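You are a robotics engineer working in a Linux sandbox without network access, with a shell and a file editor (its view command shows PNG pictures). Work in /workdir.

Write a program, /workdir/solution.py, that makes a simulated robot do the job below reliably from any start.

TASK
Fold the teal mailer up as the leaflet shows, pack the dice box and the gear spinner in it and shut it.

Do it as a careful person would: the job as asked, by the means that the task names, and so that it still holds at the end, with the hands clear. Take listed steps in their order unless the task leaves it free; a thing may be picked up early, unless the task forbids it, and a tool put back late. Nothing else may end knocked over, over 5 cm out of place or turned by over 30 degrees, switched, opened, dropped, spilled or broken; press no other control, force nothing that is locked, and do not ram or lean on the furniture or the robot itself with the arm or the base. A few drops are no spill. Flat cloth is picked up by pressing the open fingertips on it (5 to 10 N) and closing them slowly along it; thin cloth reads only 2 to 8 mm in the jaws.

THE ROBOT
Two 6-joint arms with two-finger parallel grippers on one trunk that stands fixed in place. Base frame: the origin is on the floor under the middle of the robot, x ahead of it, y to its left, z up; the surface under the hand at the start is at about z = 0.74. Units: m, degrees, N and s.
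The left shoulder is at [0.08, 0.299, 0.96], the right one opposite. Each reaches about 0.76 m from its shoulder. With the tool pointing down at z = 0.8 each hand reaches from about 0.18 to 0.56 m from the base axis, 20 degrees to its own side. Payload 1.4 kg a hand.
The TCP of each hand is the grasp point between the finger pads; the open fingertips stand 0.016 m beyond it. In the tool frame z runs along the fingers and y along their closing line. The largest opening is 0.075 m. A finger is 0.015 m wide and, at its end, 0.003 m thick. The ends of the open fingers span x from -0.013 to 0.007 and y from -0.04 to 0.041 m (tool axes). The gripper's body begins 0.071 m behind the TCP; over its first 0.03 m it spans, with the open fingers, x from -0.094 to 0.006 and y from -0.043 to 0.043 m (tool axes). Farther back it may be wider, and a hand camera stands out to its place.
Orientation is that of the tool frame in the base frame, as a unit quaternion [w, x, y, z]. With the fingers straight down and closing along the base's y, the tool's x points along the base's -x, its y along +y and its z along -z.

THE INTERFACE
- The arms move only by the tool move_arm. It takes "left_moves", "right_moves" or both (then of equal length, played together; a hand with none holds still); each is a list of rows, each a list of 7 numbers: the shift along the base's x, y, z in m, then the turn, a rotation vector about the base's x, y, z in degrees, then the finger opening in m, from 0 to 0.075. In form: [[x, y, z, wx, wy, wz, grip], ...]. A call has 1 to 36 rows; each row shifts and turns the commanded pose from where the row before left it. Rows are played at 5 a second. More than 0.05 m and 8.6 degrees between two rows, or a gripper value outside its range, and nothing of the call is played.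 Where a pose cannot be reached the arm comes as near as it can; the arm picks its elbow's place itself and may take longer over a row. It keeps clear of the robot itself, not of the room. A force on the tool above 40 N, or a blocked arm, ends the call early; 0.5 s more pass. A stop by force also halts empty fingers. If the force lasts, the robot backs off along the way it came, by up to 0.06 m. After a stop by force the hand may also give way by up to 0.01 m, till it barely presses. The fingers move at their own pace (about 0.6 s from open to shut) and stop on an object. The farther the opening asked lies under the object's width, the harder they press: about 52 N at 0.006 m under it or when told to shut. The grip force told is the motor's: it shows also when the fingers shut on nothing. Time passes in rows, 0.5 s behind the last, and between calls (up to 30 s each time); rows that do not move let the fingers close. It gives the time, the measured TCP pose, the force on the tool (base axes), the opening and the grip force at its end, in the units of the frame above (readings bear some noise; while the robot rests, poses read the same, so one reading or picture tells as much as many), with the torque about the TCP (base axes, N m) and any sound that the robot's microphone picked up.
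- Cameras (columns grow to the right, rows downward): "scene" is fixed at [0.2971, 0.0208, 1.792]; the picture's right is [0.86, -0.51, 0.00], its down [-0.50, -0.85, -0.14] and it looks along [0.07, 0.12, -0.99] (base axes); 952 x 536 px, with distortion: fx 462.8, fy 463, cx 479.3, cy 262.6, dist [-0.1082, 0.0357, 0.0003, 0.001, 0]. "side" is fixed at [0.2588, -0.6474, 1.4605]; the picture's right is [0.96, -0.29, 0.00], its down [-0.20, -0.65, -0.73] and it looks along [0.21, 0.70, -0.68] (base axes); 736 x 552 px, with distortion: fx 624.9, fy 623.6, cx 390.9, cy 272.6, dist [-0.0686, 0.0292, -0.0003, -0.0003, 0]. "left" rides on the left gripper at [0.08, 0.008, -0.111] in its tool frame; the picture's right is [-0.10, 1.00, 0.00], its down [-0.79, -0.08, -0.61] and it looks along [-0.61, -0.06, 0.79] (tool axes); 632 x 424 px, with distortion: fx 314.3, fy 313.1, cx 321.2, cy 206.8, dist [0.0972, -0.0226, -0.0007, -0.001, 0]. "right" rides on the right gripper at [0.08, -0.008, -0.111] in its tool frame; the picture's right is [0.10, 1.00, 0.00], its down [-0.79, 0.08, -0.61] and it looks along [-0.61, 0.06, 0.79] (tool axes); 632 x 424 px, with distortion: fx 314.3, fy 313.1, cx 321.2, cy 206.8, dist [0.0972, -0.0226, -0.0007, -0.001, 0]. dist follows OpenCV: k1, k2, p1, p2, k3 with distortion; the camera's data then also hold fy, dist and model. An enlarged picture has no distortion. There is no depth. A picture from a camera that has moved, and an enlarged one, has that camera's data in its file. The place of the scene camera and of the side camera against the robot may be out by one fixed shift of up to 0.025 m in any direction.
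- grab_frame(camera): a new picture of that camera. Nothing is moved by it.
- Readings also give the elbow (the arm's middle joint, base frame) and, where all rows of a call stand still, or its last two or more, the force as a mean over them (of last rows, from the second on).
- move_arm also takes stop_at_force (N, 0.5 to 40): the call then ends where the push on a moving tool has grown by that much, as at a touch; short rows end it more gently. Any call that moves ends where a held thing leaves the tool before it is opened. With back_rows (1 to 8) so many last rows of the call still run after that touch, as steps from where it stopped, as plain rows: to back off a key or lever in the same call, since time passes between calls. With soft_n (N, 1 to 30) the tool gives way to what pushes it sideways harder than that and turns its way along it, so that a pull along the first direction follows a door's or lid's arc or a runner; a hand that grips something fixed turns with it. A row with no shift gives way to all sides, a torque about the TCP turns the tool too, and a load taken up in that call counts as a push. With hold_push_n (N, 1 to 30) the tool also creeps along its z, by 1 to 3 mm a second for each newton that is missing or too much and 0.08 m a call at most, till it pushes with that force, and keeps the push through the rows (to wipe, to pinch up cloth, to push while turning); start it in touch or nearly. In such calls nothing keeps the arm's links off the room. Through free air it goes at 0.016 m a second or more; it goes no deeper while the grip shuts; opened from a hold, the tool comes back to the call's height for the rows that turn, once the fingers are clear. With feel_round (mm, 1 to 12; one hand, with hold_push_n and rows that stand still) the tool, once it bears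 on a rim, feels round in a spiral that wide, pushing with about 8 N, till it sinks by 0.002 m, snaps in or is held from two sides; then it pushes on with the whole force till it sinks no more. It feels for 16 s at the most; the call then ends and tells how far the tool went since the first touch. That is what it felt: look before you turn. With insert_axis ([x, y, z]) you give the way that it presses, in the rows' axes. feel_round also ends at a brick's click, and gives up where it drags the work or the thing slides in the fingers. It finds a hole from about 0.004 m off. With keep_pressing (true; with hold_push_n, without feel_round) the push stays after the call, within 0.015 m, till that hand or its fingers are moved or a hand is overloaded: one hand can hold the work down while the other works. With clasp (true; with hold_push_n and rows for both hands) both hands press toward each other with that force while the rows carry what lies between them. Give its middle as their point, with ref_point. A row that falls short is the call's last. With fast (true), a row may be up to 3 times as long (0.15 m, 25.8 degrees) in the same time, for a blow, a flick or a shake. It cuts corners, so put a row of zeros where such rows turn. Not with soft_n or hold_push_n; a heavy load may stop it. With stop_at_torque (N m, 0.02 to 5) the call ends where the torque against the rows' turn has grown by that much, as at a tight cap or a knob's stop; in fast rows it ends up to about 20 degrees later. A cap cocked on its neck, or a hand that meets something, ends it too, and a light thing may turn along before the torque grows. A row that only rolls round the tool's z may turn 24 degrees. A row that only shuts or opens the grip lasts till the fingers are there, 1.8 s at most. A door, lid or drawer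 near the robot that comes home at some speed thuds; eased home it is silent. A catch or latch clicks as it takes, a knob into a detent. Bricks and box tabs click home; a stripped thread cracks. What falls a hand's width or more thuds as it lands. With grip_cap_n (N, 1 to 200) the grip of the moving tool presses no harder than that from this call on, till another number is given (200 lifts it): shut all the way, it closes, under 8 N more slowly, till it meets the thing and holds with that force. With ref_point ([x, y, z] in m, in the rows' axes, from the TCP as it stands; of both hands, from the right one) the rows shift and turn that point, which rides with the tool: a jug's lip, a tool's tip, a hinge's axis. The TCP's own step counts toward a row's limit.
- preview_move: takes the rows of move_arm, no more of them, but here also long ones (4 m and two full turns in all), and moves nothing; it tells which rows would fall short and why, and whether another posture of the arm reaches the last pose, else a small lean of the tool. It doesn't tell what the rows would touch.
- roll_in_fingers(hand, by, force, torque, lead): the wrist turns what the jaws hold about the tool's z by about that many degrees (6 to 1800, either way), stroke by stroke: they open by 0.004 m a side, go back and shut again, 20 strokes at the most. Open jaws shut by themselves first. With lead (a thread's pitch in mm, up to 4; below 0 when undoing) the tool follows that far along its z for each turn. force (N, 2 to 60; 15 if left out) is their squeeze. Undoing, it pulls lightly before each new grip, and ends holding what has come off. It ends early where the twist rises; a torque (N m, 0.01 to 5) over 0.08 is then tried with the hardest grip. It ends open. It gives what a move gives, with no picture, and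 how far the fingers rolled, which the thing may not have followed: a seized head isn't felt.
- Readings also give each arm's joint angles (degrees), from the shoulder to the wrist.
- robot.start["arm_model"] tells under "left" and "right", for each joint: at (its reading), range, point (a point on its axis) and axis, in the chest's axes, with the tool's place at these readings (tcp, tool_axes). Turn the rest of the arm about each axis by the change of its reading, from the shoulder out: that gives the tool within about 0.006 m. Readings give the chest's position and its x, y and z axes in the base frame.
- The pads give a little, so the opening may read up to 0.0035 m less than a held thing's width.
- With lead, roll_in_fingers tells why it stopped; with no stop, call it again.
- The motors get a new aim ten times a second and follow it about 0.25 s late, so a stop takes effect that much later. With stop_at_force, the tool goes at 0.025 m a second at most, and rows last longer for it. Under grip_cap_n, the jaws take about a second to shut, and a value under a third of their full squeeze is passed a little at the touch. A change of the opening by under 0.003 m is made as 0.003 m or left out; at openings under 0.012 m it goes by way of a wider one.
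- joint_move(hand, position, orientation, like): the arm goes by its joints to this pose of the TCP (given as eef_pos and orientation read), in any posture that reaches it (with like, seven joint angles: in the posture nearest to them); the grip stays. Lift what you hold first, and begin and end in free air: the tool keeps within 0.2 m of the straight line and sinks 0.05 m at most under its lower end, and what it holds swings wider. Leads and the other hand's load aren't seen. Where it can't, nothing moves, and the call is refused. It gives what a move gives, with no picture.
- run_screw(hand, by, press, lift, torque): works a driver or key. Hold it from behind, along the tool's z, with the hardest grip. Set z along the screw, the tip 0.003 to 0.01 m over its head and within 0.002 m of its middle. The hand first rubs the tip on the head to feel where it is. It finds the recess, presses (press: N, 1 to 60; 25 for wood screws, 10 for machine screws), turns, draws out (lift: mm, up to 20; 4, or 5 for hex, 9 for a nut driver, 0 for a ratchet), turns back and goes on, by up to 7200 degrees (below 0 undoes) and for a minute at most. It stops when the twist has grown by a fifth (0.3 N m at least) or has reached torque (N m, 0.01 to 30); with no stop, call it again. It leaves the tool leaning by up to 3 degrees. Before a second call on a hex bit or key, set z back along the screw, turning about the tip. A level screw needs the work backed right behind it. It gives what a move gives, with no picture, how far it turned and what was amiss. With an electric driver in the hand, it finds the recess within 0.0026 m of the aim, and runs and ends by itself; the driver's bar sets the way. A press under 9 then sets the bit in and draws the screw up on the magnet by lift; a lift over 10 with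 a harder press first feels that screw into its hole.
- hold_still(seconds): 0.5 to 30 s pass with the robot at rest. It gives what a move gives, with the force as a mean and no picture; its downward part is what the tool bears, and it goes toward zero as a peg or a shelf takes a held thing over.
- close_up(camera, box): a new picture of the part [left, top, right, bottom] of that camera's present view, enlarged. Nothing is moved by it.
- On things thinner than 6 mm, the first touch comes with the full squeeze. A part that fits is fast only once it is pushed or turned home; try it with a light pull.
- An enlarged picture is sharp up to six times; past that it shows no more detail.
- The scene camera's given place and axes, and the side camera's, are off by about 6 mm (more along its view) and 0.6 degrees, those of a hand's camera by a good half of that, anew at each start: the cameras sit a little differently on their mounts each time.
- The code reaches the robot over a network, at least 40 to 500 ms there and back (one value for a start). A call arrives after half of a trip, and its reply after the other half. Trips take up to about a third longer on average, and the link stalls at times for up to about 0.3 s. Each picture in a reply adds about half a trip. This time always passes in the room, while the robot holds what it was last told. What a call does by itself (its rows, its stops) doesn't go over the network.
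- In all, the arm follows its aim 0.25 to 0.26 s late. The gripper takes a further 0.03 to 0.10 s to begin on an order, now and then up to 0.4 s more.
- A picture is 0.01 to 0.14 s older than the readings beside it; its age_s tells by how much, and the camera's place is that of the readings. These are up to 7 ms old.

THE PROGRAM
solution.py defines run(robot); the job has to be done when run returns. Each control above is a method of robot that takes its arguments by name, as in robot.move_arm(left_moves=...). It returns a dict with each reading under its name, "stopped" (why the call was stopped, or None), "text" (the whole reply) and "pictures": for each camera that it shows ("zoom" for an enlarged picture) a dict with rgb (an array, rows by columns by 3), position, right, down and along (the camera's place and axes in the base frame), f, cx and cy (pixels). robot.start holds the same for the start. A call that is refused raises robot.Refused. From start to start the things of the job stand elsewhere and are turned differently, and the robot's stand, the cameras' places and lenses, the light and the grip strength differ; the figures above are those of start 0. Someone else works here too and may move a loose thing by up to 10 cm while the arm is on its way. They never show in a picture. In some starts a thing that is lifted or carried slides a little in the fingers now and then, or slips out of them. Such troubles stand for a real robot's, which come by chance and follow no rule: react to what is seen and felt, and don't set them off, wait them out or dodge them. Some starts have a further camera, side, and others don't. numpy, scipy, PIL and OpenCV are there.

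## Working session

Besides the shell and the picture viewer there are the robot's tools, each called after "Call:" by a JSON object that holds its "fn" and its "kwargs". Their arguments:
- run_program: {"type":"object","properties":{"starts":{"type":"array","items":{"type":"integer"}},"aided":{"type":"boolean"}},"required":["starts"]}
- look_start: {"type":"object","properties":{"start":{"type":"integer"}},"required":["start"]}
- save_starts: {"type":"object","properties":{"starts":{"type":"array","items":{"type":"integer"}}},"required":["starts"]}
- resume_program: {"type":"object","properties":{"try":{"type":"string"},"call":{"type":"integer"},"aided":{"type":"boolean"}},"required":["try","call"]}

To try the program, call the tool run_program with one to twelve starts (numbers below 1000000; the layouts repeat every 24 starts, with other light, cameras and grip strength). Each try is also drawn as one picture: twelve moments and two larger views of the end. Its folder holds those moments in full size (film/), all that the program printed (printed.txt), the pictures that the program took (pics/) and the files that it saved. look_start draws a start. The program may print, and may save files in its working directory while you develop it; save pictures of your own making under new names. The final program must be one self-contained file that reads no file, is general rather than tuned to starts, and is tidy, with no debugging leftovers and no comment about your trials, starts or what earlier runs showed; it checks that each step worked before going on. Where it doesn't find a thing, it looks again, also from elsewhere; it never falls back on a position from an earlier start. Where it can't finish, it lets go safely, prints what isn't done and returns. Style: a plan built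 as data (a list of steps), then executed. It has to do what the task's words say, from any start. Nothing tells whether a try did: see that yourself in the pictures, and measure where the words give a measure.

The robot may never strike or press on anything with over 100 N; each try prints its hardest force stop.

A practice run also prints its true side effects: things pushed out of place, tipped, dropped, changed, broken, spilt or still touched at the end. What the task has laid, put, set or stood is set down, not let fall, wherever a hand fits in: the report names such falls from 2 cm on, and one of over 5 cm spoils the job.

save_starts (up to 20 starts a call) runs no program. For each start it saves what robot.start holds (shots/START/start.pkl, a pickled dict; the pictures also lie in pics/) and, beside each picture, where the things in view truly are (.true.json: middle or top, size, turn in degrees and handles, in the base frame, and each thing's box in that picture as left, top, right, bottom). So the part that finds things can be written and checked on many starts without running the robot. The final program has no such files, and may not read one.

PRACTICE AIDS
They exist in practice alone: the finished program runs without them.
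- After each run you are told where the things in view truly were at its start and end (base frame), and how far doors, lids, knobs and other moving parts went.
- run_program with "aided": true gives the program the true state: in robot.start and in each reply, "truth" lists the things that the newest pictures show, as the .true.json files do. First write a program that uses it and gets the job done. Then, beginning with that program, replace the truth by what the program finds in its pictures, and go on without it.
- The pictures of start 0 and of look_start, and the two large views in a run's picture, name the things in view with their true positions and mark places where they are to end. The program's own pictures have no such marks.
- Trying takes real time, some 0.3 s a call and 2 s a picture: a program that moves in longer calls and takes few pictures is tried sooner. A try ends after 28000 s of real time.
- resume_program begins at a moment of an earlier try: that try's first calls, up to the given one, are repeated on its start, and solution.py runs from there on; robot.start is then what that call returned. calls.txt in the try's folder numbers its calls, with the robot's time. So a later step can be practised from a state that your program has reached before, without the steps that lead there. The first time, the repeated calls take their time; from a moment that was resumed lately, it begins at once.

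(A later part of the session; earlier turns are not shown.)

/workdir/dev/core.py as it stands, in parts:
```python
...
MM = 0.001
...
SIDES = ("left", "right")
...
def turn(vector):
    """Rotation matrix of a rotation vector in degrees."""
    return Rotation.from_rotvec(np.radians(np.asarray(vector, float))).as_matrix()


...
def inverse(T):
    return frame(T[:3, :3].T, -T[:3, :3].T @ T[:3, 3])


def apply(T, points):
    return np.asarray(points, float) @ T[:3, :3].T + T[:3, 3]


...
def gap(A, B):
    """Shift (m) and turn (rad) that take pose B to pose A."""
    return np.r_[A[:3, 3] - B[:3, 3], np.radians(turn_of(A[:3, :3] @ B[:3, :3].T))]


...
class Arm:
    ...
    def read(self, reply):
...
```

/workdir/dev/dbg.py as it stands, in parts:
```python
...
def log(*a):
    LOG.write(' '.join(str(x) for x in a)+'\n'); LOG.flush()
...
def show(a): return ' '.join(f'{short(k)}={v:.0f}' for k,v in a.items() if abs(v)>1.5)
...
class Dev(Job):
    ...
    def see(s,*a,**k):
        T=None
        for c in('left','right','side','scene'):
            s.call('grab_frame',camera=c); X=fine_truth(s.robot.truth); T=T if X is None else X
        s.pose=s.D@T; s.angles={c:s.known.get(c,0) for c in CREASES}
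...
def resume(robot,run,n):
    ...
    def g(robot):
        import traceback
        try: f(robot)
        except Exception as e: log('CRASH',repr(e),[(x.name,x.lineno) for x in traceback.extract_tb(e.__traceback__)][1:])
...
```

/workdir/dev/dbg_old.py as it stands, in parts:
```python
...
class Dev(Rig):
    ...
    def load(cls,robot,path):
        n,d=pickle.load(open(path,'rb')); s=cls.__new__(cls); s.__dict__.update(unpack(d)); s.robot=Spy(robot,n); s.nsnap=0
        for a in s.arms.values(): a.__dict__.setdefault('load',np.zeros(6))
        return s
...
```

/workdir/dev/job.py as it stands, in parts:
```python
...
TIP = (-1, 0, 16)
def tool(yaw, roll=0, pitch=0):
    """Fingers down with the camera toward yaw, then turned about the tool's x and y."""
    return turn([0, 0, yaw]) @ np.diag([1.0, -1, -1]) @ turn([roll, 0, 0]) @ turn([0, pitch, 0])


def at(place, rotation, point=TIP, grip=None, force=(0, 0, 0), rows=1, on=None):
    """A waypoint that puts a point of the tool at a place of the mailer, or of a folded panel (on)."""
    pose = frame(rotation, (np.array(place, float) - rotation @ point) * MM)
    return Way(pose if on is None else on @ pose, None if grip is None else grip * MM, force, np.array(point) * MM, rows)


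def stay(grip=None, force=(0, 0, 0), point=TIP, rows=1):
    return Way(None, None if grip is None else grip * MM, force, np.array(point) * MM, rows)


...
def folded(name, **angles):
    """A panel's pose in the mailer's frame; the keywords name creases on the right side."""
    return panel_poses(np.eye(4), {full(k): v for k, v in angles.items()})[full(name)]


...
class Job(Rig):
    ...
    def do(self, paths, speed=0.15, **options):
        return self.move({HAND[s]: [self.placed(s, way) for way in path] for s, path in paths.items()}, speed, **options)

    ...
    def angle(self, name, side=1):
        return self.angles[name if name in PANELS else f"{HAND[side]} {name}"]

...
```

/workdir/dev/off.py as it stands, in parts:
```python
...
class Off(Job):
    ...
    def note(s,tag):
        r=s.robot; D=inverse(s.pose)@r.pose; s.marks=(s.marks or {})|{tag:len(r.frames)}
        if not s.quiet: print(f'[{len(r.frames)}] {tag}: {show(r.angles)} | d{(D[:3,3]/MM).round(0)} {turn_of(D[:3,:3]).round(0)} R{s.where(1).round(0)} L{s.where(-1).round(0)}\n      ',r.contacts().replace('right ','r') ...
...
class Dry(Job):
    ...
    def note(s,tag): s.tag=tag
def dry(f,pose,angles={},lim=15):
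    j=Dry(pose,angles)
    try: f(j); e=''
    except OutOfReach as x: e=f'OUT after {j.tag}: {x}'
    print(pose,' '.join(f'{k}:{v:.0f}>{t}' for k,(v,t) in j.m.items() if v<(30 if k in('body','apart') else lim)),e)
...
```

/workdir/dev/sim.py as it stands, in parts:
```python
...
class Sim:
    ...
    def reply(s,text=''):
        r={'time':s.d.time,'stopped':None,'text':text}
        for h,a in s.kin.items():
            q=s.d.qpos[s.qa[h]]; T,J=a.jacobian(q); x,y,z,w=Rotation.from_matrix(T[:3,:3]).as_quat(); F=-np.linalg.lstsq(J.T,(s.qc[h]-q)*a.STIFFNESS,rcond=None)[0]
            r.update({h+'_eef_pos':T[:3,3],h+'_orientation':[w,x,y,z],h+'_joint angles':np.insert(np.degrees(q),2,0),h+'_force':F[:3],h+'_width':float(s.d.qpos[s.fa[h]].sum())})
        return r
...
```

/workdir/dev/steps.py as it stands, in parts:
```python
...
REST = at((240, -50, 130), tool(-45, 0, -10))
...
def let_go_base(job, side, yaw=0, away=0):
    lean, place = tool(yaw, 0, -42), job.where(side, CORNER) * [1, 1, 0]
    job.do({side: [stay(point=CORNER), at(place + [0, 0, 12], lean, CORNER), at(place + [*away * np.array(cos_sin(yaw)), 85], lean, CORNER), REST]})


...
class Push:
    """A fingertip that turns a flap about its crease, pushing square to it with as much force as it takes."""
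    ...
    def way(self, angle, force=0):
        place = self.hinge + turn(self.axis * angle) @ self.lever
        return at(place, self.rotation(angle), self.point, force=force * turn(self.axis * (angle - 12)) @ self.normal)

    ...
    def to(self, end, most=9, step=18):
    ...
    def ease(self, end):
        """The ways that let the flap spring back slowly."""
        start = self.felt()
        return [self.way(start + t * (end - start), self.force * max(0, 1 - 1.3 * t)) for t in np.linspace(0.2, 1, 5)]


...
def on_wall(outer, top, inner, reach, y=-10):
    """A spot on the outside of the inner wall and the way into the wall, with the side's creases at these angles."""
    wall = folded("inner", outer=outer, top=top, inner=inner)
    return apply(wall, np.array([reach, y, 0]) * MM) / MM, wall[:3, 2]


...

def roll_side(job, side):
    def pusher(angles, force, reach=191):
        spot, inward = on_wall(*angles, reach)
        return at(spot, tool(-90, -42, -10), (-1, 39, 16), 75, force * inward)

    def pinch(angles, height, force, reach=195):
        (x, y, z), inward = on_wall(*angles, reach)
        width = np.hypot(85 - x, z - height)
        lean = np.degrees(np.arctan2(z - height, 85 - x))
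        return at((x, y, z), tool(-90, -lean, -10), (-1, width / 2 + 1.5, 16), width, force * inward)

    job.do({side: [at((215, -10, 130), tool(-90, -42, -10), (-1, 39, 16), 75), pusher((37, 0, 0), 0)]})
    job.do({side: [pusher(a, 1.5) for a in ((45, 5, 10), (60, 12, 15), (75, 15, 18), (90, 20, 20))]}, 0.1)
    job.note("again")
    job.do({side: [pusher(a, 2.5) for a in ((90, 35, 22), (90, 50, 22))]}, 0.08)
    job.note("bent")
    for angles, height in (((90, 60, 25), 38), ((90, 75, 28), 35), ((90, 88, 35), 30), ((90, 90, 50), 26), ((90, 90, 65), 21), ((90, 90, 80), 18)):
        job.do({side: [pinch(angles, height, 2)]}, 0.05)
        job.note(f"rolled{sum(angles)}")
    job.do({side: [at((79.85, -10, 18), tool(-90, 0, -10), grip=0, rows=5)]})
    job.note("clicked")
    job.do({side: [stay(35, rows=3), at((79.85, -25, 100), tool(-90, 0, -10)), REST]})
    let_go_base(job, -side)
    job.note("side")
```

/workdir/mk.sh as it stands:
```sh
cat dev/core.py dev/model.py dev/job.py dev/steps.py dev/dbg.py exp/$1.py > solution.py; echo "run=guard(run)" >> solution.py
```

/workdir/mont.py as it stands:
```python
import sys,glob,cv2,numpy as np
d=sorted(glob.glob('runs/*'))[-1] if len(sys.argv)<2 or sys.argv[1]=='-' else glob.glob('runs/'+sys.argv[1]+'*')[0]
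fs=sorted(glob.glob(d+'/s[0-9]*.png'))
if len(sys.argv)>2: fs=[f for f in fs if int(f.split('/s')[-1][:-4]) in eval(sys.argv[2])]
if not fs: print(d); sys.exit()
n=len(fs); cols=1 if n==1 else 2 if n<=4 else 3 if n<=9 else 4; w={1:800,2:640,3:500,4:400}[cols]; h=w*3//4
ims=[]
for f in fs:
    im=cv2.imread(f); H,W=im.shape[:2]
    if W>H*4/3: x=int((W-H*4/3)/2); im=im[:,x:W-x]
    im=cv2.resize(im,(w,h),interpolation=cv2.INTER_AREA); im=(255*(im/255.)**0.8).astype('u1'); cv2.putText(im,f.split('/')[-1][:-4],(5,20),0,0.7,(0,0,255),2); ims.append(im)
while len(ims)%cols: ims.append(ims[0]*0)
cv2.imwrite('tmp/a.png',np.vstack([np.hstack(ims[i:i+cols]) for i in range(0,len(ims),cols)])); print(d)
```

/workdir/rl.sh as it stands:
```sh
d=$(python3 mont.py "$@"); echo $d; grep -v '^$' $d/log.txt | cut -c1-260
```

```bash
cd /workdir
python3 - <<'EOF'
s=open('/workdir/dev/steps.py').read()
a=s.index('def roll_side(')
s=s[:a]+'''def ear_grip(angle, out=0, **more):
    """The fingers astride the back ear, leaning away from the lid."""
    return at((111 + 0.6 * out, 85 + 0.8 * out, 1.35), turn([-90, 0, 0]) @ tool(0, 0, -38), on=folded("back ear", back=angle, back_ear=90), **more)


def hold_back(job, side):
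    """Set the back wall upright by its ear and hold the mailer down there."""
    now = job.angle("back")
    job.do({side: [ear_grip(now, 80, grip=40), ear_grip(now, 35)]})
    job.do({side: [ear_grip(now), stay(0, rows=5)]}, 0.08)
    job.do({side: [ear_grip(angle, force=(0, 0, -force)) for angle, force in zip(np.linspace(now, 90, 4), (3, 6, 9, 12))]}, 0.05)
    job.angles["back"] = 90
    job.note("back held")


def let_go_back(job, side):
    job.do({side: [stay(rows=2), stay(30, rows=3), ear_grip(90, 70), REST]})


def shut_front(job, side):
    lean = tool(-45, 0, -44)
    push = Push(job, side, "front", (55, -95), lean, TIP)
    start = job.angle("front") - 15
    job.do({side: [at((75, -110, 90), lean, grip=0), push.way(start)]})
    push.to(100, 4)
    job.do({side: push.ease(65) + [at((90, -110, 100), lean)]}, 0.1)
    job.note("front shut")


def roll_side(job, side):
    def pusher(angles, force, reach=191):
        spot, inward = on_wall(*angles, reach)
        return at(spot, tool(-90, -42, -20), (-1, 39, 16), 75, force * inward)

    def pinch(angles, height, force, reach=195):
        (x, y, z), inward = on_wall(*angles, reach)
        width = np.hypot(85 - x, z - height)
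        lean = np.degrees(np.arctan2(z - height, 85 - x))
        return at((x, y, z), tool(-90, -lean, -25), (-1, width / 2 + 1.5, 16), width, force * inward)

    job.do({side: [at((215, -10, 130), tool(-90, -42, -20), (-1, 39, 16), 75), pusher((37, 0, 0), 0)]})
    job.do({side: [pusher(a, 1.5) for a in ((45, 5, 10), (60, 12, 15), (75, 15, 18), (85, 20, 20))]}, 0.1)
    job.note("again")
    job.do({side: [pusher(a, 2.5) for a in ((85, 40, 22), (85, 55, 22))]}, 0.08)
    job.note("bent")
    for angles, height in (((88, 62, 25), 38), ((90, 75, 28), 35), ((90, 88, 35), 30), ((90, 90, 50), 26), ((90, 90, 65), 21), ((90, 90, 80), 18)):
        job.do({side: [pinch(angles, height, 2)]}, 0.05)
        job.note(f"rolled{sum(angles)}")
    job.do({side: [at((79.85, -10, 18), tool(-90, 0, -25), grip=0, rows=5)]}, grip_cap_n=20)
    job.note("shut")
    job.do({side: [stay(force=(0, 0, -20), rows=4)]})
    job.note("clicked")
    job.do({side: [stay(rows=2), stay(35, rows=3), at((79.85, -45, 100), tool(-90, 0, -25)), REST]}, grip_cap_n=200)
    job.note("side")
'''
open('/workdir/dev/steps.py','w').write(s)
EOF
cat > tmp/t.py <<'EOF'
exec(open('/workdir/dev/off.py').read())
A={'back':62,'front':68,'lid':-8,'right wing':6,'right inner':12,'right outer':55,'right front ear':93,'right back ear':93,'left front ear':93,'left back ear':93}
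def f(j): hold_back(j,-1); shut_front(j,1); roll_side(j,1); let_go_back(j,-1); j.note('end')
dry(f,(.41,0,-90),A)
j=start(pose=(.41,0,-90),angles=A,neutral={'front':77,'back':66}); f(j)
EOF
python3 tmp/t.py | sed 's/lid=-[0-9]* //; s/lfe=.. lbe=..//; s/L.[mp].~lback ear:[0-9.]* //g' | cut -c1-200
```

```text
(0.41, 0, -90) body:-4>back held 
[32] back held: front=73 back=93  lw=-2 rfe=92 rbe=92 rw=6 ro=52 ri=11 | d[-0. -0. -0.] [0. 0. 3.] R[239. -51. 129.] L[82. 15. 29.]
       base~lback ear:16.4 base~rback ear:16.4 lback ear~louter:2.3
70>88 f2.0 r51; 100>98 f1.0 r45;    BODY margin -4
[68] front shut: front=83 back=93  lw=-4 rfe=92 rbe=92 rw=5 ro=52 ri=11 | d[-1.  4. -0.] [ 0. -0.  7.] R[  87. -106.  104.] L[86. 12. 28.]
       BODY~R.cam:1.2 L.p2~lwing:0.7 R.p0~front:3.6 base~lback ear:6.0 base~lfront ear:1.3 base~rback ear:3.7 base~rfront ear:1.3 lback ear~louter:4.2
   BODY margin 12
[93] again: front=83 back=93  lw=-5 rfe=92 rbe=92 rw=-2 ro=87 rt=21 ri=25 | d[-1.  4. -0.] [ 0. -0.  8.] R[ 92. -15.  74.] L[87. 11. 27.]
       L.p2~lwing:0.6 R.p0~rinner:1.1 base~lback ear:4.7 base~rback ear:5.8 lback ear~louter:6.2 rinner~rwing:1.3 rtop~rwing:1.7
[99] bent: front=82 back=93  lw=-5 rfe=92 rbe=92 rw=-3 ro=87 rt=47 ri=41 | d[-1.  4. -0.] [-0. -0.  8.] R[ 76. -17.  48.] L[87. 10. 27.]
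       R.p0~rinner:1.8 base~rback ear:4.8 lback ear~louter:3.1 rinner~rwing:1.7 rtop~rwing:1.8
[104] rolled175: front=82 back=93  lw=-5 rfe=92 rbe=92 rw=-3 ro=86 rt=50 ri=50 | d[-1.  4. -0.] [-0.  0.  8.] R[ 66. -15.  49.] L[87. 10. 27.]
       R.m0~router:1.1 R.p0~rinner:2.3 base~rback ear:0.8 lid~rinner:5.3 rinner~rwing:2.5
[110] rolled193: front=82 back=92  lw=-5 rfe=92 rbe=92 rw=-3 ro=87 rt=54 ri=60 | d[-1.  4. -0.] [-0.  0.  8.] R[ 64. -13.  42.] L[87. 10. 27.]
       R.m0~router:1.4 R.p0~rinner:2.7 back~rinner:3.9 lid~rinner:8.1
[116] rolled213: front=82 back=92  lw=-5 rfe=92 rbe=92 rw=-3 ro=87 rt=64 ri=67 | d[-1.  4. -0.] [0. 0. 8.] R[ 66. -11.  33.] L[87. 10. 27.]
       R.m0~router:1.9 R.p0~rinner:2.2 back~rinner:7.8
[121] rolled230: front=82 back=92  lw=-5 rfe=90 rbe=92 rw=-3 ro=87 rt=70 ri=75 | d[-1.  4. -0.] [-0.  0.  8.] R[ 70. -11.  28.] L[87. 10. 27.]
       R.m0~router:0.6 R.p0~rinner:2.2 back~rinner:7.1 rfront ear~rinner:0.4
[125] rolled245: front=82 back=92  lw=-4 rfe=89 rbe=92 rw=-3 ro=88 rt=75 ri=83 | d[-1.  4. -0.] [-0.  0.  8.] R[ 75. -10.  23.] L[86. 10. 27.]
       R.p0~rinner:2.3 back~rinner:8.1 rfront ear~rinner:0.3
[129] rolled260: front=82 back=92  lw=-4 rfe=89 rbe=91 rw=-3 ro=89 rt=76 ri=95 | d[-1.  4. -0.] [-0. -0.  8.] R[ 79. -10.  19.] L[86. 10. 26.]
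       R.m0~router:0.8 R.m1~router:1.4 R.p0~rinner:2.9 back~rinner:6.2 back~rtop:3.7 rback ear~rinner:2.3
[137] shut: front=82 back=92  lw=-4 rfe=90 rbe=90 rw=-3 ro=91 rt=90 ri=90 | d[-2.  0. -0.] [0. 0. 3.] R[ 80. -21.  18.] L[84. 12. 27.]
       R.m0~router:7.6 R.m1~router:18.4 R.p0~rinner:10.3 R.p1~rinner:17.6 back~rinner:6.8 back~rtop:12.8 rback ear~rinner:10.0 rback ear~router:0.5 rfront ear~rinner:2.6 rfront ear~router:0.8
[144] clicked: front=82 back=92  lw=-4 rfe=90 rbe=90 rw=-3 ro=91 rt=91 ri=90 | d[-2.  0. -0.] [0. 0. 3.] R[ 79. -21.  16.] L[84. 12. 26.]
       R.m0~router:3.9 R.m1~router:17.7 R.p0~rinner:7.1 R.p1~rinner:17.9 back~rtop:6.0 rback ear~rinner:1.4 rback ear~router:0.7 rfront ear~rinner:0.7 rfront ear~router:0.4 rfront ear~rtop:0.7
[162] side: front=82 back=92  lw=-4 rfe=90 rbe=90 rw=-3 ro=90 rt=90 ri=90 | d[-3.  1. -0.] [-0.  0.  4.] R[241. -50. 130.] L[86. 11. 26.]
       R.m0~router:16.3 R.m1~router:39.7 R.p0~rinner:19.2 R.p1~rinner:40.1 back~rtop:8.3 rback ear~rinner:3.9 rback ear~router:0.5 rfront ear~rinner:2.8 rfront ear~router:0.4 rfront ear~rtop:0.3
[181] end: front=82 back=81  lw=-4 rfe=89 rbe=89 rw=-3 ro=90 rt=90 ri=90 | d[-0. -0. -0.] [-0.  0.  3.] R[241. -50. 130.] L[241. -50. 130.]
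       rback ear~rtop:4.6 rfront ear~rtop:0.8
```

```bash
cd /workdir && python3 - <<'EOF'
s=open('/workdir/dev/steps.py').read()
s=s.replace('''    return at((111 + 0.6 * out, 85 + 0.8 * out, 1.35), turn([-90, 0, 0]) @ tool(0, 0, -38), on=folded("back ear", back=angle, back_ear=90), **more)''',
'''    way = at((111 + 0.6 * out, 85 + 0.8 * out, 1.35), turn([-90, 0, 0]) @ tool(0, 0, -38), on=folded("back ear", back=angle, back_ear=90), **more)
    if way.force.any():
        way.point = apply(inverse(way.pose), np.array([80, 41, 0]) * MM)
    return way''')
s=s.replace('np.linspace(now, 90, 4)','np.linspace(now, 86, 4)').replace('job.angles["back"] = 90','job.angles["back"] = 86').replace('ear_grip(90, 70)','ear_grip(86, 70)')
s=s.replace('lean = tool(-45, 0, -44)','lean = tool(-45, 0, -33)').replace('at((75, -110, 90), lean, grip=0)','at((60, -88, 90), lean, grip=0)').replace('at((90, -110, 100), lean)','at((70, -85, 100), lean)').replace('"front", (55, -95)','"front", (40, -95)')
open('/workdir/dev/steps.py','w').write(s)
EOF
sed -i 's/def f(j): hold_back(j,-1); shut_front(j,1);/def f(j): press_base(j,-1,25,0,0); shut_front(j,1); let_go_base(j,-1); hold_back(j,-1);/' tmp/t.py; python3 tmp/t.py | sed 's/lid=-[0-9]* //; s/lfe=.. lbe=..//; s/L.[mp].~lback ear:[0-9.]* //g' | cut -c1-200 | head -16
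cat > exp/f1.py <<'EOF'
def run(robot):
    j=resume(robot,'037',238); j.see()
    j.snaps=[('back held','side',(0,0,50),170),('clicked','right'),('end','side',(30,0,30),150),('end','scene',(30,0,30),150)]
    shut_front(j,1); let_go_base(j,-1); j.see(); hold_back(j,-1); roll_side(j,1); let_go_back(j,-1); j.see(); j.note('end'); log(show(j.angles))
EOF
sh mk.sh f1
```

```text
(0.41, 0, -90) body:30>0 
68>80 f2.0 r44; 98>84 f1.0 r45; 100>85 f3.1 r44; 100>89 f4.0 r44; 100>90 f4.0 r44; [71] front shut: front=83 back=62  rfe=93 rbe=93 rw=5 ro=54 ri=11 | d[ 0.  4. -0.] [-0. -0.  2.] R[ 70. -85. 101.] L[
       L.m0~base:10.2 L.p0~base:10.8 R.p0~front:8.4 base~lfront ear:4.9 base~rfront ear:4.9
[120] back held: front=80 back=93  lw=-4 rfe=92 rbe=91 rw=5 ro=50 ri=11 | d[ 3. -1.  0.] [-0. -0.  3.] R[ 70. -85. 101.] L[79. 13. 29.]
       L.m0~base:2.8 L.m2~lid:0.8 L.p0~base:7.0 L.p2~lwing:0.6 base~lback ear:0.6 base~rback ear:1.3 lback ear~louter:0.4
[145] again: front=80 back=93  lw=-4 rfe=92 rbe=91 rw=2 ro=86 rt=23 ri=26 | d[ 3. -1.  0.] [ 0. -0.  4.] R[ 94. -14.  73.] L[81. 12. 28.]
       L.m2~lid:0.8 L.p2~lwing:1.8 R.m0~rinner:0.9 R.p0~rinner:1.2 R.p1~rinner:0.2 base~lback ear:7.9 base~rback ear:2.7 lback ear~louter:6.4 rinner~rwing:0.8 rtop~rwing:1.0
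[151] bent: front=80 back=93  lw=-4 rfe=92 rbe=91 ro=89 rt=47 ri=38 | d[ 3. -1. -0.] [-0. -0.  4.] R[ 76. -15.  49.] L[81. 12. 28.]
       L.m2~lid:0.3 L.p2~lwing:0.7 R.p0~rinner:1.8 base~lback ear:0.5 base~rback ear:1.2 lback ear~louter:0.2 rtop~rwing:1.4
[156] rolled175: front=80 back=93  lw=-4 rfe=92 rbe=91 ro=91 rt=51 ri=44 | d[ 3. -1. -0.] [-0. -0.  4.] R[ 65. -15.  50.] L[81. 11. 28.]
       L.p2~lwing:0.8 R.m0~router:0.8 R.p0~rinner:1.9 base~lback ear:0.6 base~rback ear:1.4 lback ear~louter:0.4 lid~rinner:2.8 rback ear~router:0.7 rtop~rwing:1.8
[162] rolled193: front=80 back=92  lw=-4 rfe=92 rbe=91 ro=91 rt=56 ri=54 | d[ 2. -1. -0.] [ 0. -0.  4.] R[ 63. -12.  43.] L[81. 12. 28.]
       L.p2~lwing:0.7 R.p0~rinner:3.1 back~rinner:3.3 lid~rinner:4.7 rback ear~router:1.7
[168] rolled213: front=80 back=92  lw=-4 rfe=92 rbe=91 ro=90 rt=66 ri=63 | d[ 2. -1. -0.] [-0. -0.  4.] R[ 66. -11.  33.] L[81. 12. 28.]
       L.p2~lwing:0.4 R.m0~router:0.9 R.p0~rinner:2.0 back~rinner:3.6 back~rtop:1.8
[173] rolled230: front=80 back=92  lw=-4 rfe=92 rbe=91 ro=88 rt=75 ri=69 | d[ 2. -1. -0.] [-0. -0.  4.] R[ 70. -10.  27.] L[82. 11. 28.]
```

Call:
{"fn": "resume_program", "kwargs": {"try": "037_start22", "call": 238, "aided": true}}

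```text
start 22: the program ran to its end; ended at 432 s after 40 calls; force stops 0; side effects: none; picture: runs/040_start22/film.png
truly, at the start (base frame, m): teal mailer middle [0.38, 0.037, 0.741], turned -85.0 degrees; dice box middle [0.351, -0.26, 0.749], turned 95.0 degrees; teal mailer inside top [0.384, 0.037, 0.743], turned -85.0 degrees; gear spinner middle [0.537, 0.261, 0.748], turned 26.0 degrees; teal mailer right inner wall middle [0.397, -0.143, 0.741], turned to -0.0 degrees (shut 90.0, open 0.0); teal mailer right wall top middle [0.394, -0.11, 0.741], turned to -0.0 degrees (shut 90.0, open 0.0); teal mailer right outer wall middle [0.391, -0.076, 0.741], turned to -0.0 degrees (shut 90.0, open 0.0); teal mailer right front ear middle [0.309, -0.072, 0.741], turned to -0.0 degrees (shut 90.0, open 0.0); teal mailer right back ear middle [0.47, -0.058, 0.741], turned to 0.0 degrees (shut 90.0, open 0.0); teal mailer front wall middle [0.299, 0.03, 0.741], turned to 0.0 degrees (shut 90.0, open 0.0); teal mailer right lid wing middle [0.551, -0.042, 0.741], turned to 0.0 degrees (shut 90.0, open 0.0); teal mailer back wall middle [0.462, 0.045, 0.741], turned to -0.0 degrees (shut 90.0, open 0.0); teal mailer lid middle [0.542, 0.052, 0.741], turned to -0.0 degrees (shut 90.0, open 0.0); teal mailer left inner wall middle [0.364, 0.217, 0.741], turned to -0.0 degrees (shut 90.0, open 0.0); teal mailer left front ear middle [0.291, 0.132, 0.741], turned to -0.0 degrees (shut 90.0, open 0.0); teal mailer left outer wall middle [0.37, 0.151, 0.741], turned to -0.0 degrees (shut 90.0, open 0.0)
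truly, at the end (base frame, m): teal mailer middle [0.481, -0.035, 0.741], turned -84.0 degrees; dice box middle [0.351, -0.275, 0.749], turned 90.0 degrees; teal mailer inside top [0.485, -0.034, 0.743], turned -84.0 degrees; gear spinner middle [0.537, 0.261, 0.748], turned 26.0 degrees; teal mailer right wall top middle [0.494, -0.151, 0.795], turned to 48.3 degrees (shut 90.0, open 0.0); teal mailer right inner wall middle [0.491, -0.123, 0.808], turned to 57.0 degrees (shut 90.0, open 0.0); teal mailer right front ear middle [0.457, -0.118, 0.773], turned to 90.0 degrees (shut 90.0, open 0.0); teal mailer right outer wall middle [0.492, -0.135, 0.767], turned to 55.2 degrees (shut 90.0, open 0.0); teal mailer right lid wing middle [0.582, -0.119, 0.845], turned to 6.0 degrees (shut 90.0, open 0.0); teal mailer left inner wall middle [0.462, 0.145, 0.742], turned to 0.2 degrees (shut 90.0, open 0.0); teal mailer right back ear middle [0.529, -0.11, 0.776], turned to 90.0 degrees (shut 90.0, open 0.0); teal mailer left wall top middle [0.465, 0.112, 0.742], turned to 0.3 degrees (shut 90.0, open 0.0); teal mailer left lid wing middle [0.564, 0.069, 0.844], turned to 0.0 degrees (shut 90.0, open 0.0); teal mailer left front ear middle [0.44, 0.04, 0.773], turned to 91.6 degrees (shut 90.0, open 0.0); teal mailer front wall middle [0.426, -0.041, 0.771], turned to 82.2 degrees (shut 90.0, open 0.0); teal mailer left outer wall middle [0.469, 0.079, 0.742], turned to 0.3 degrees (shut 90.0, open 0.0)
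truly, parts that move: teal mailer right inner wall turns from 90 (shut) to 0 (open) degrees: -0 at the start, -0.1 to 110.4 on the way, 57 at the end; teal mailer right wall top turns from 90 (shut) to 0 (open) degrees: -0 at the start, -1.3 to 90.3 on the way, 48.3 at the end; teal mailer right outer wall turns from 90 (shut) to 0 (open) degrees: -0 at the start, -0.2 to 101.8 on the way, 55.2 at the end; teal mailer right front ear turns from 90 (shut) to 0 (open) degrees: -0 at the start, -0.6 to 163.8 on the way, 90 at the end; teal mailer right back ear turns from 90 (shut) to 0 (open) degrees: 0 at the start, -0.9 to 164.5 on the way, 90 at the end; teal mailer front wall turns from 90 (shut) to 0 (open) degrees: 0 at the start, 0 to 92.7 on the way, 82.2 at the end; teal mailer right lid wing turns from 90 (shut) to 0 (open) degrees: 0 at the start, 0 to 6 on the way, 6 at the end; teal mailer back wall turns from 90 (shut) to 0 (open) degrees: -0 at the start, -0 to 86.9 on the way, 86.9 at the end
```

```bash
cd /workdir && sh rl.sh
```

```text
runs/040_start22
68>83 f2.0 r47; 100>87 f1.0 r45; 100>89 f3.0 r45; 100>95 f4.0 r47; 100>97 f4.0 r47; 
[249] 394s front shut: front=83 rfe=93 rbe=93 ro=54 | d0,5,3 R(69,-83,102) F(-1,2,0) w0
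[257] 405s back held: lbe=87 back=86 | d5,3,2[(1, 0)] R(65,-92,102) F(0,1,0) w0 L(76,22,37) F(1,-2,15) w2
snap1 
[260] 411s again: rt=11 ri=26 ro=90 | d5,3,1[(1, 0)] R(96,-13,73) F(2,-3,1) w75
[261] 412s bent: rt=46 ri=34 | d5,3,1[(1, 0)] R(78,-14,48) F(2,-1,3) w75
[262] 413s rolled175: rt=60 ri=32 | d5,3,1[(1, 0)] R(66,-13,49) F(1,0,1) w59
[263] 414s rolled193: rt=76 | d4,3,1[(1, 0)] R(65,-12,42) F(1,-1,2) w55
[264] 415s rolled213: ri=38 rt=87 | d4,2,1[(1, 0)] R(66,-10,34) F(1,-2,2) w47
[265] 416s rolled230: rfe=92 ri=54 rt=88 | d4,2,1 R(71,-9,28) F(2,-2,2) w38
[266] 418s rolled245: rfe=89 ri=64 ro=89 rt=90 rbe=90 | d4,3,1[(1, 0)] R(75,-9,24) F(0,-1,2) w28
[267] 419s rolled260: ri=79 rt=86 | d4,3,1 R(79,-9,22) F(-2,0,5) w19
[268] 421s shut: ri=88 ro=90 rt=79 | d4,3,1 R(78,-8,24) F(3,-1,3) w18
[269] 422s clicked: ri=94 rt=75 | d4,3,1 R(80,-11,20) F(2,0,22) w18
snap2 
[271] 427s side: back=87 rt=49 | d0,7,2[(1, 0)] R(200,13,168) F(-1,-4,0) w34 L(77,26,40) F(0,0,1) w2
[276] 431s end: ri=57 ro=55 | d0,0,0 R(162,-61,168) F(-1,-1,0) w34
snap3 snap4 front=82 back=87 lid=-8 lfe=92 lbe=88 rfe=90 rbe=90 rw=6 ro=55 rt=48 ri=57
```

View /workdir/tmp/a.png

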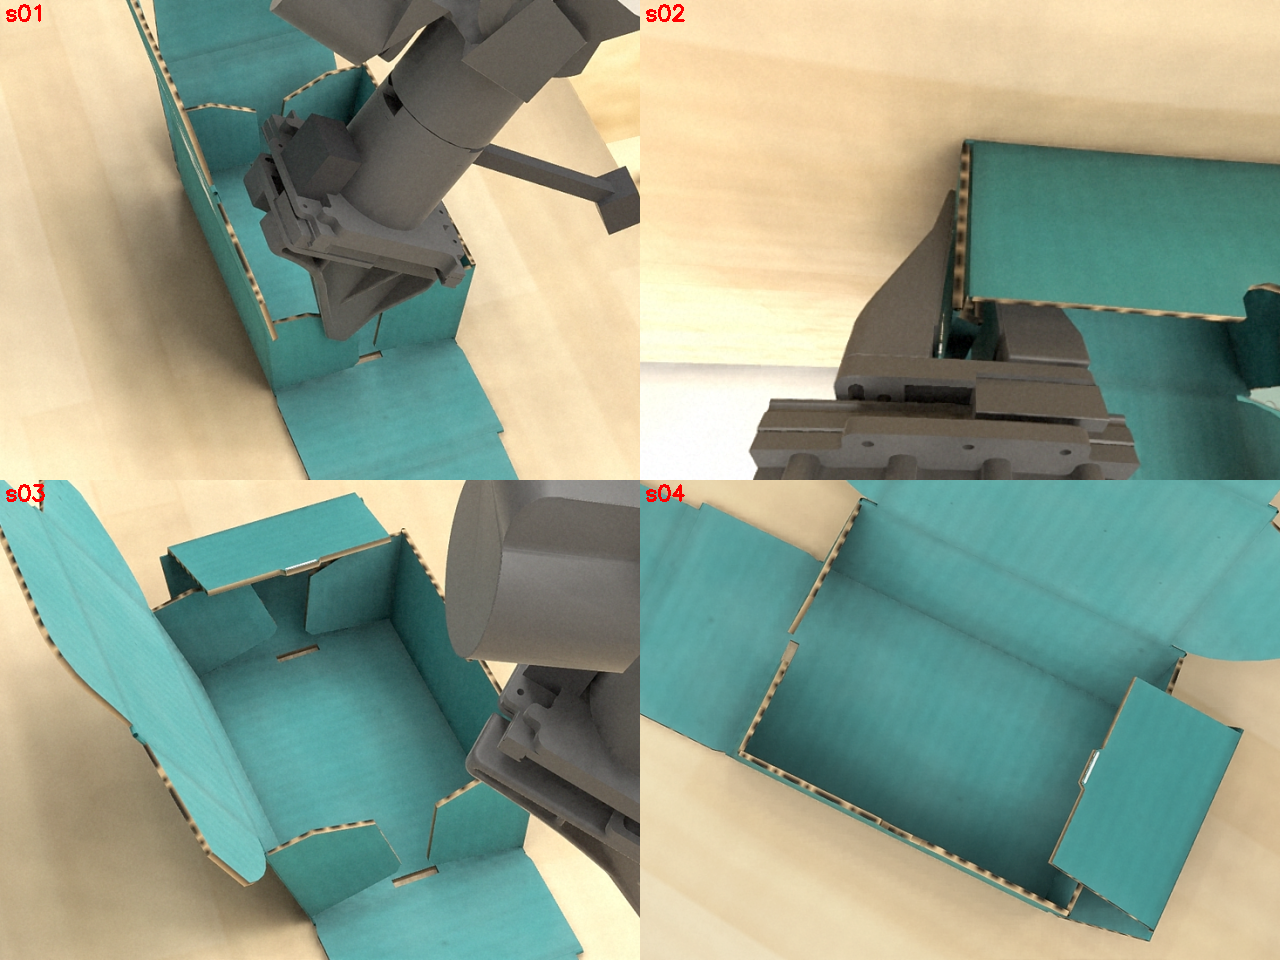

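```bash
cd /workdir && tail -12 runs/040_start22/calls.txt | cut -c1-260
```

```text
267 419.0 s move_arm
268 420.9 s move_arm
269 422.2 s move_arm
270 423.0 s grab_frame
271 427.1 s move_arm
272 430.7 s move_arm
273 430.8 s grab_frame
274 430.9 s grab_frame
275 431.1 s grab_frame
276 431.2 s grab_frame
277 431.4 s close_up
278 431.8 s close_up
```

```bash
cd /workdir && cat > tmp/t.py <<'EOF'
exec(open('/workdir/dev/off.py').read())
for n in(267,268,269,271,272):
    _,t,st=pickle.load(open(f'/workdir/runs/040_start22/ck/{n}.pkl','rb')); A={h:st['arms'][h]['d'] for h in SIDES}
    print(n,[(x['centre'],x['yaw']) for x in t if x['name']=='teal mailer'])
    for h in SIDES: a=A[h]; print('  ',h,a['reading'][:3,3],a['aim'][:3,3],np.degrees(a['q']).round(0),np.degrees(a['goal']).round(0),a['width'],a['grip'],a['force'])
EOF
python3 tmp/t.py; cat runs/040_start22/printed.txt | head
```

```text
267 [([0.423, -0.006, 0.741], -88.0)]
   left [0.425 0.069 0.792] [0.373 0.1   0.75 ] [ 36.  31. 115.   4. 107.  31.] [ 35.  31. 115.   5. 107.  32.] 0.002 0.0 [ 1.2 -1.  10.8]
   right [ 0.407 -0.085  0.777] [ 0.401 -0.098  0.768] [ 32.  32. 114.  11.  99.  31.] [ 32.  33. 114.  10.  98.  31.] 0.0189 0.017521460160197982 [0.2 2.2 4.9]
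268 [([0.423, -0.006, 0.741], -88.0)]
   left [0.425 0.069 0.792] [0.373 0.1   0.75 ] [ 36.  31. 115.   4. 107.  31.] [ 35.  31. 115.   5. 107.  32.] 0.002 0.0 [ 1.9 -0.9 10.2]
   right [ 0.406 -0.082  0.778] [ 0.405 -0.082  0.771] [ 34.  33. 111.  15. 103.  32.] [ 34.  34. 111.  14. 102.  32.] 0.018 0.0 [-1.2 -3.   3.3]
269 [([0.423, -0.006, 0.741], -88.0)]
   left [0.425 0.069 0.792] [0.373 0.1   0.75 ] [ 36.  31. 115.   4. 107.  31.] [ 35.  31. 115.   5. 107.  32.] 0.002 0.0 [ 1.3 -0.1 10.2]
   right [ 0.401 -0.085  0.772] [ 0.335 -0.123  0.719] [ 34.  34. 111.  15. 103.  32.] [ 34.  35. 111.  15. 102.  32.] 0.0176 0.0 [ 0.3 -1.6 22.1]
271 [([0.427, -0.002, 0.742], -87.0)]
   left [0.431 0.071 0.796] [0.373 0.1   0.75 ] [ 35.  31. 115.   4. 107.  32.] [ 35.  31. 115.   5. 107.  32.] 0.002 0.0 [0. 0. 1.]
   right [ 0.433 -0.209  0.924] [ 0.374 -0.246  0.886] [  9.  20.  93.  52.  70. -31.] [ 11.  14. 109.  50.  83. -34.] 0.0345 0.035 [-3.9  0.4 -0.5]
272 [([0.481, -0.035, 0.741], -84.0)]
   left [0.416 0.207 0.928] [0.364 0.237 0.887] [ 10.  14. 101.  47.  72. -28.] [ 12.  10. 114.  46.  83. -31.] 0.0299 0.03 [-0.3 -0.6 -0.5]
   right [ 0.433 -0.209  0.925] [ 0.374 -0.246  0.886] [  8.  20.  93.  52.  70. -31.] [ 11.  14. 109.  50.  83. -34.] 0.0345 0.035 [-0.9  0.4  0.1]
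```

```bash
cd /workdir && cat > tmp/t.py <<'EOF'
exec(open('/workdir/dev/off.py').read()); import glob
L=[]
for f in glob.glob('/workdir/runs/0[34]*/ck/*.pkl'):
    _,t,st=pickle.load(open(f,'rb'))
    for h in SIDES:
        a=st['arms'][h]['d']; g=gap(a['aim'],a['reading']); L.append((round(np.linalg.norm(g[:3])*1000),round(np.degrees(np.linalg.norm(g[3:]))),f[14:17],h[0],int(f.split('/')[-1][:-4])))
seen=set()
for x in sorted(L,reverse=True):
    if x[:4] not in seen and len(seen)<22: seen.add(x[:4]); print(x,end=' ')
EOF
python3 tmp/t.py
```

```text
(281, 56, '035', 'l', 139) (233, 60, '035', 'r', 138) (151, 27, '032', 'l', 64) (112, 20, '033', 'l', 82) (111, 20, '033', 'l', 71) (102, 17, '034', 'l', 124) (101, 17, '036', 'l', 160) (101, 17, '034', 'l', 125) (100, 17, '039', 'l', 147) (100, 17, '038', 'l', 156) (100, 17, '036', 'l', 164) (100, 17, '035', 'l', 138) (99, 16, '034', 'l', 119) (98, 17, '036', 'l', 126) (97, 16, '036', 'l', 125) (96, 16, '036', 'l', 123) (93, 20, '032', 'r', 74) (93, 16, '040', 'r', 270) (87, 15, '037', 'l', 204) (86, 15, '037', 'l', 181) (84, 19, '033', 'r', 84) (84, 15, '040', 'l', 249) 
```

```bash
cd /workdir && cat > exp/f1.py <<'EOF'
def run(robot):
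    j=resume(robot,'040',267); side=1
    j.snaps=[('end','side',(30,0,30),150),('end','scene',(30,0,30),150)]
    j.do({side: [at((79.85, -10, 16), tool(-90, 0, -25), grip=0, rows=5)]}); j.note('shut'); log(j.reply['text'])
    j.do({side: [stay(35, rows=3), at((79.85, -45, 100), tool(-90, 0, -25)), REST]}); j.note('side')
    let_go_back(j,-1); j.see(); j.note('end'); log(show(j.angles))
    lean=tool(-90,0,-10); a=j.arms['right']
    j.do({1:[at((200,-40,40),lean,grip=0),at((200,-40,1),lean)]},.1)
    for f in(15,18,20,22,24,27):
        j.do({1:[stay(force=(0,0,-f),rows=2)]}); f0=a.force.copy(); j.do({1:[stay(force=(0,0,-f))]}); log(f,f0,a.force,(gap(a.aim,a.reading)[:3]*1000).round())
        if a.force[2]<8: break
EOF
sh mk.sh f1
```

```text
(no output)
```

Call:
{"fn": "resume_program", "kwargs": {"try": "040_start22", "call": 267, "aided": true}}

```text
start 22: the program ran to its end; ended at 444 s after 22 calls; force stops 0; side effects: none; picture: runs/041_start22/film.png
truly, at the start (base frame, m): teal mailer middle [0.38, 0.037, 0.741], turned -85.0 degrees; dice box middle [0.351, -0.26, 0.749], turned 95.0 degrees; teal mailer inside top [0.384, 0.037, 0.743], turned -85.0 degrees; gear spinner middle [0.537, 0.261, 0.748], turned 26.0 degrees; teal mailer right inner wall middle [0.397, -0.143, 0.741], turned to -0.0 degrees (shut 90.0, open 0.0); teal mailer right wall top middle [0.394, -0.11, 0.741], turned to -0.0 degrees (shut 90.0, open 0.0); teal mailer right outer wall middle [0.391, -0.076, 0.741], turned to -0.0 degrees (shut 90.0, open 0.0); teal mailer right front ear middle [0.309, -0.072, 0.741], turned to -0.0 degrees (shut 90.0, open 0.0); teal mailer right back ear middle [0.47, -0.058, 0.741], turned to 0.0 degrees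 (shut 90.0, open 0.0); teal mailer front wall middle [0.299, 0.03, 0.741], turned to 0.0 degrees (shut 90.0, open 0.0); teal mailer right lid wing middle [0.551, -0.042, 0.741], turned to 0.0 degrees (shut 90.0, open 0.0); teal mailer back wall middle [0.462, 0.045, 0.741], turned to -0.0 degrees (shut 90.0, open 0.0); teal mailer lid middle [0.542, 0.052, 0.741], turned to -0.0 degrees (shut 90.0, open 0.0); teal mailer left inner wall middle [0.364, 0.217, 0.741], turned to -0.0 degrees (shut 90.0, open 0.0); teal mailer left front ear middle [0.291, 0.132, 0.741], turned to -0.0 degrees (shut 90.0, open 0.0); teal mailer left outer wall middle [0.37, 0.151, 0.741], turned to -0.0 degrees (shut 90.0, open 0.0)
truly, at the end (base frame, m): teal mailer middle [0.424, -0.006, 0.741], turned -88.0 degrees; dice box middle [0.351, -0.275, 0.749], turned 90.0 degrees; teal mailer inside top [0.428, -0.006, 0.743], turned -88.0 degrees; gear spinner middle [0.537, 0.261, 0.748], turned 26.0 degrees; teal mailer right front ear middle [0.394, -0.087, 0.773], turned to 89.4 degrees (shut 90.0, open 0.0); teal mailer right outer wall middle [0.427, -0.089, 0.772], turned to 89.7 degrees (shut 90.0, open 0.0); teal mailer right inner wall middle [0.427, -0.082, 0.775], turned to 104.6 degrees (shut 90.0, open 0.0); teal mailer right wall top middle [0.427, -0.086, 0.803], turned to 74.4 degrees (shut 90.0, open 0.0); teal mailer right back ear middle [0.458, -0.085, 0.772], turned to 89.5 degrees (shut 90.0, open 0.0); teal mailer left inner wall middle [0.416, 0.175, 0.743], turned to 0.1 degrees (shut 90.0, open 0.0); teal mailer right lid wing middle [0.49, -0.097, 0.852], turned to 6.0 degrees (shut 90.0, open 0.0); teal mailer left wall top middle [0.417, 0.142, 0.742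], turned to 0.1 degrees (shut 90.0, open 0.0); teal mailer left lid wing middle [0.484, 0.091, 0.851], turned to 0.0 degrees (shut 90.0, open 0.0); teal mailer front wall middle [0.368, -0.008, 0.771], turned to 82.7 degrees (shut 90.0, open 0.0); teal mailer left outer wall middle [0.419, 0.108, 0.742], turned to 0.8 degrees (shut 90.0, open 0.0); teal mailer left front ear middle [0.388, 0.072, 0.773], turned to 91.6 degrees (shut 90.0, open 0.0)
truly, parts that move: teal mailer right inner wall turns from 90 (shut) to 0 (open) degrees: -0 at the start, -0 to 106.2 on the way, 104.6 at the end; teal mailer right wall top turns from 90 (shut) to 0 (open) degrees: -0 at the start, -0 to 90.3 on the way, 74.4 at the end; teal mailer right outer wall turns from 90 (shut) to 0 (open) degrees: -0 at the start, -0 to 90.5 on the way, 89.7 at the end; teal mailer right front ear turns from 90 (shut) to 0 (open) degrees: -0 at the start, -0 to 93.2 on the way, 89.4 at the end; teal mailer right back ear turns from 90 (shut) to 0 (open) degrees: 0 at the start, 0 to 93.1 on the way, 89.5 at the end; teal mailer front wall turns from 90 (shut) to 0 (open) degrees: 0 at the start, 0 to 92.7 on the way, 82.7 at the end; teal mailer right lid wing turns from 90 (shut) to 0 (open) degrees: 0 at the start, 0 to 6 on the way, 6 at the end; teal mailer back wall turns from 90 (shut) to 0 (open) degrees: -0 at the start, -0 to 86.9 on the way, 86.9 at the end
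```

```bash
cd /workdir && sh rl.sh | grep -v '^left_\|^right_\|^chest'
```

```text
runs/041_start22
[268] 421s shut: ri=106 ro=90 rt=74 back=87 | d4,3,1[(1, 0)] R(82,-8,23) F(3,-4,4) w9
time: 421.2
right joints allow a turn about the tool's z of: [80.0, -40.0]
[269] 425s side: ri=105 | d4,3,1[(1, 0)]
[274] 429s end:  | d0,0,0
snap1 snap2 front=83 back=87 lid=-8 lfe=92 lbe=88 rfe=89 rbe=90 rw=6 ro=90 rt=74 ri=105
15 [ 0.7  0.1 15. ] [-1.1 -0.2 13.9] [-23.  -7. -22.]
18 [ 0.1 -0.7 16.7] [ 0.4 -0.1 16.4] [-28.  -8. -27.]
20 [-0.2  0.1 18.1] [-0.3 -1.  19. ] [-31.  -9. -30.]
22 [ 1.8  1.2 22.3] [ 1.2 -0.1 23.1] [-40. -11. -34.]
24 [ 1.2 -0.3 24.2] [ 0.8 -0.6 25.8] [-44. -13. -37.]
27 [ 0.   0.4 27.6] [ 0.1 -0.3 27.5] [-47. -13. -41.]
```

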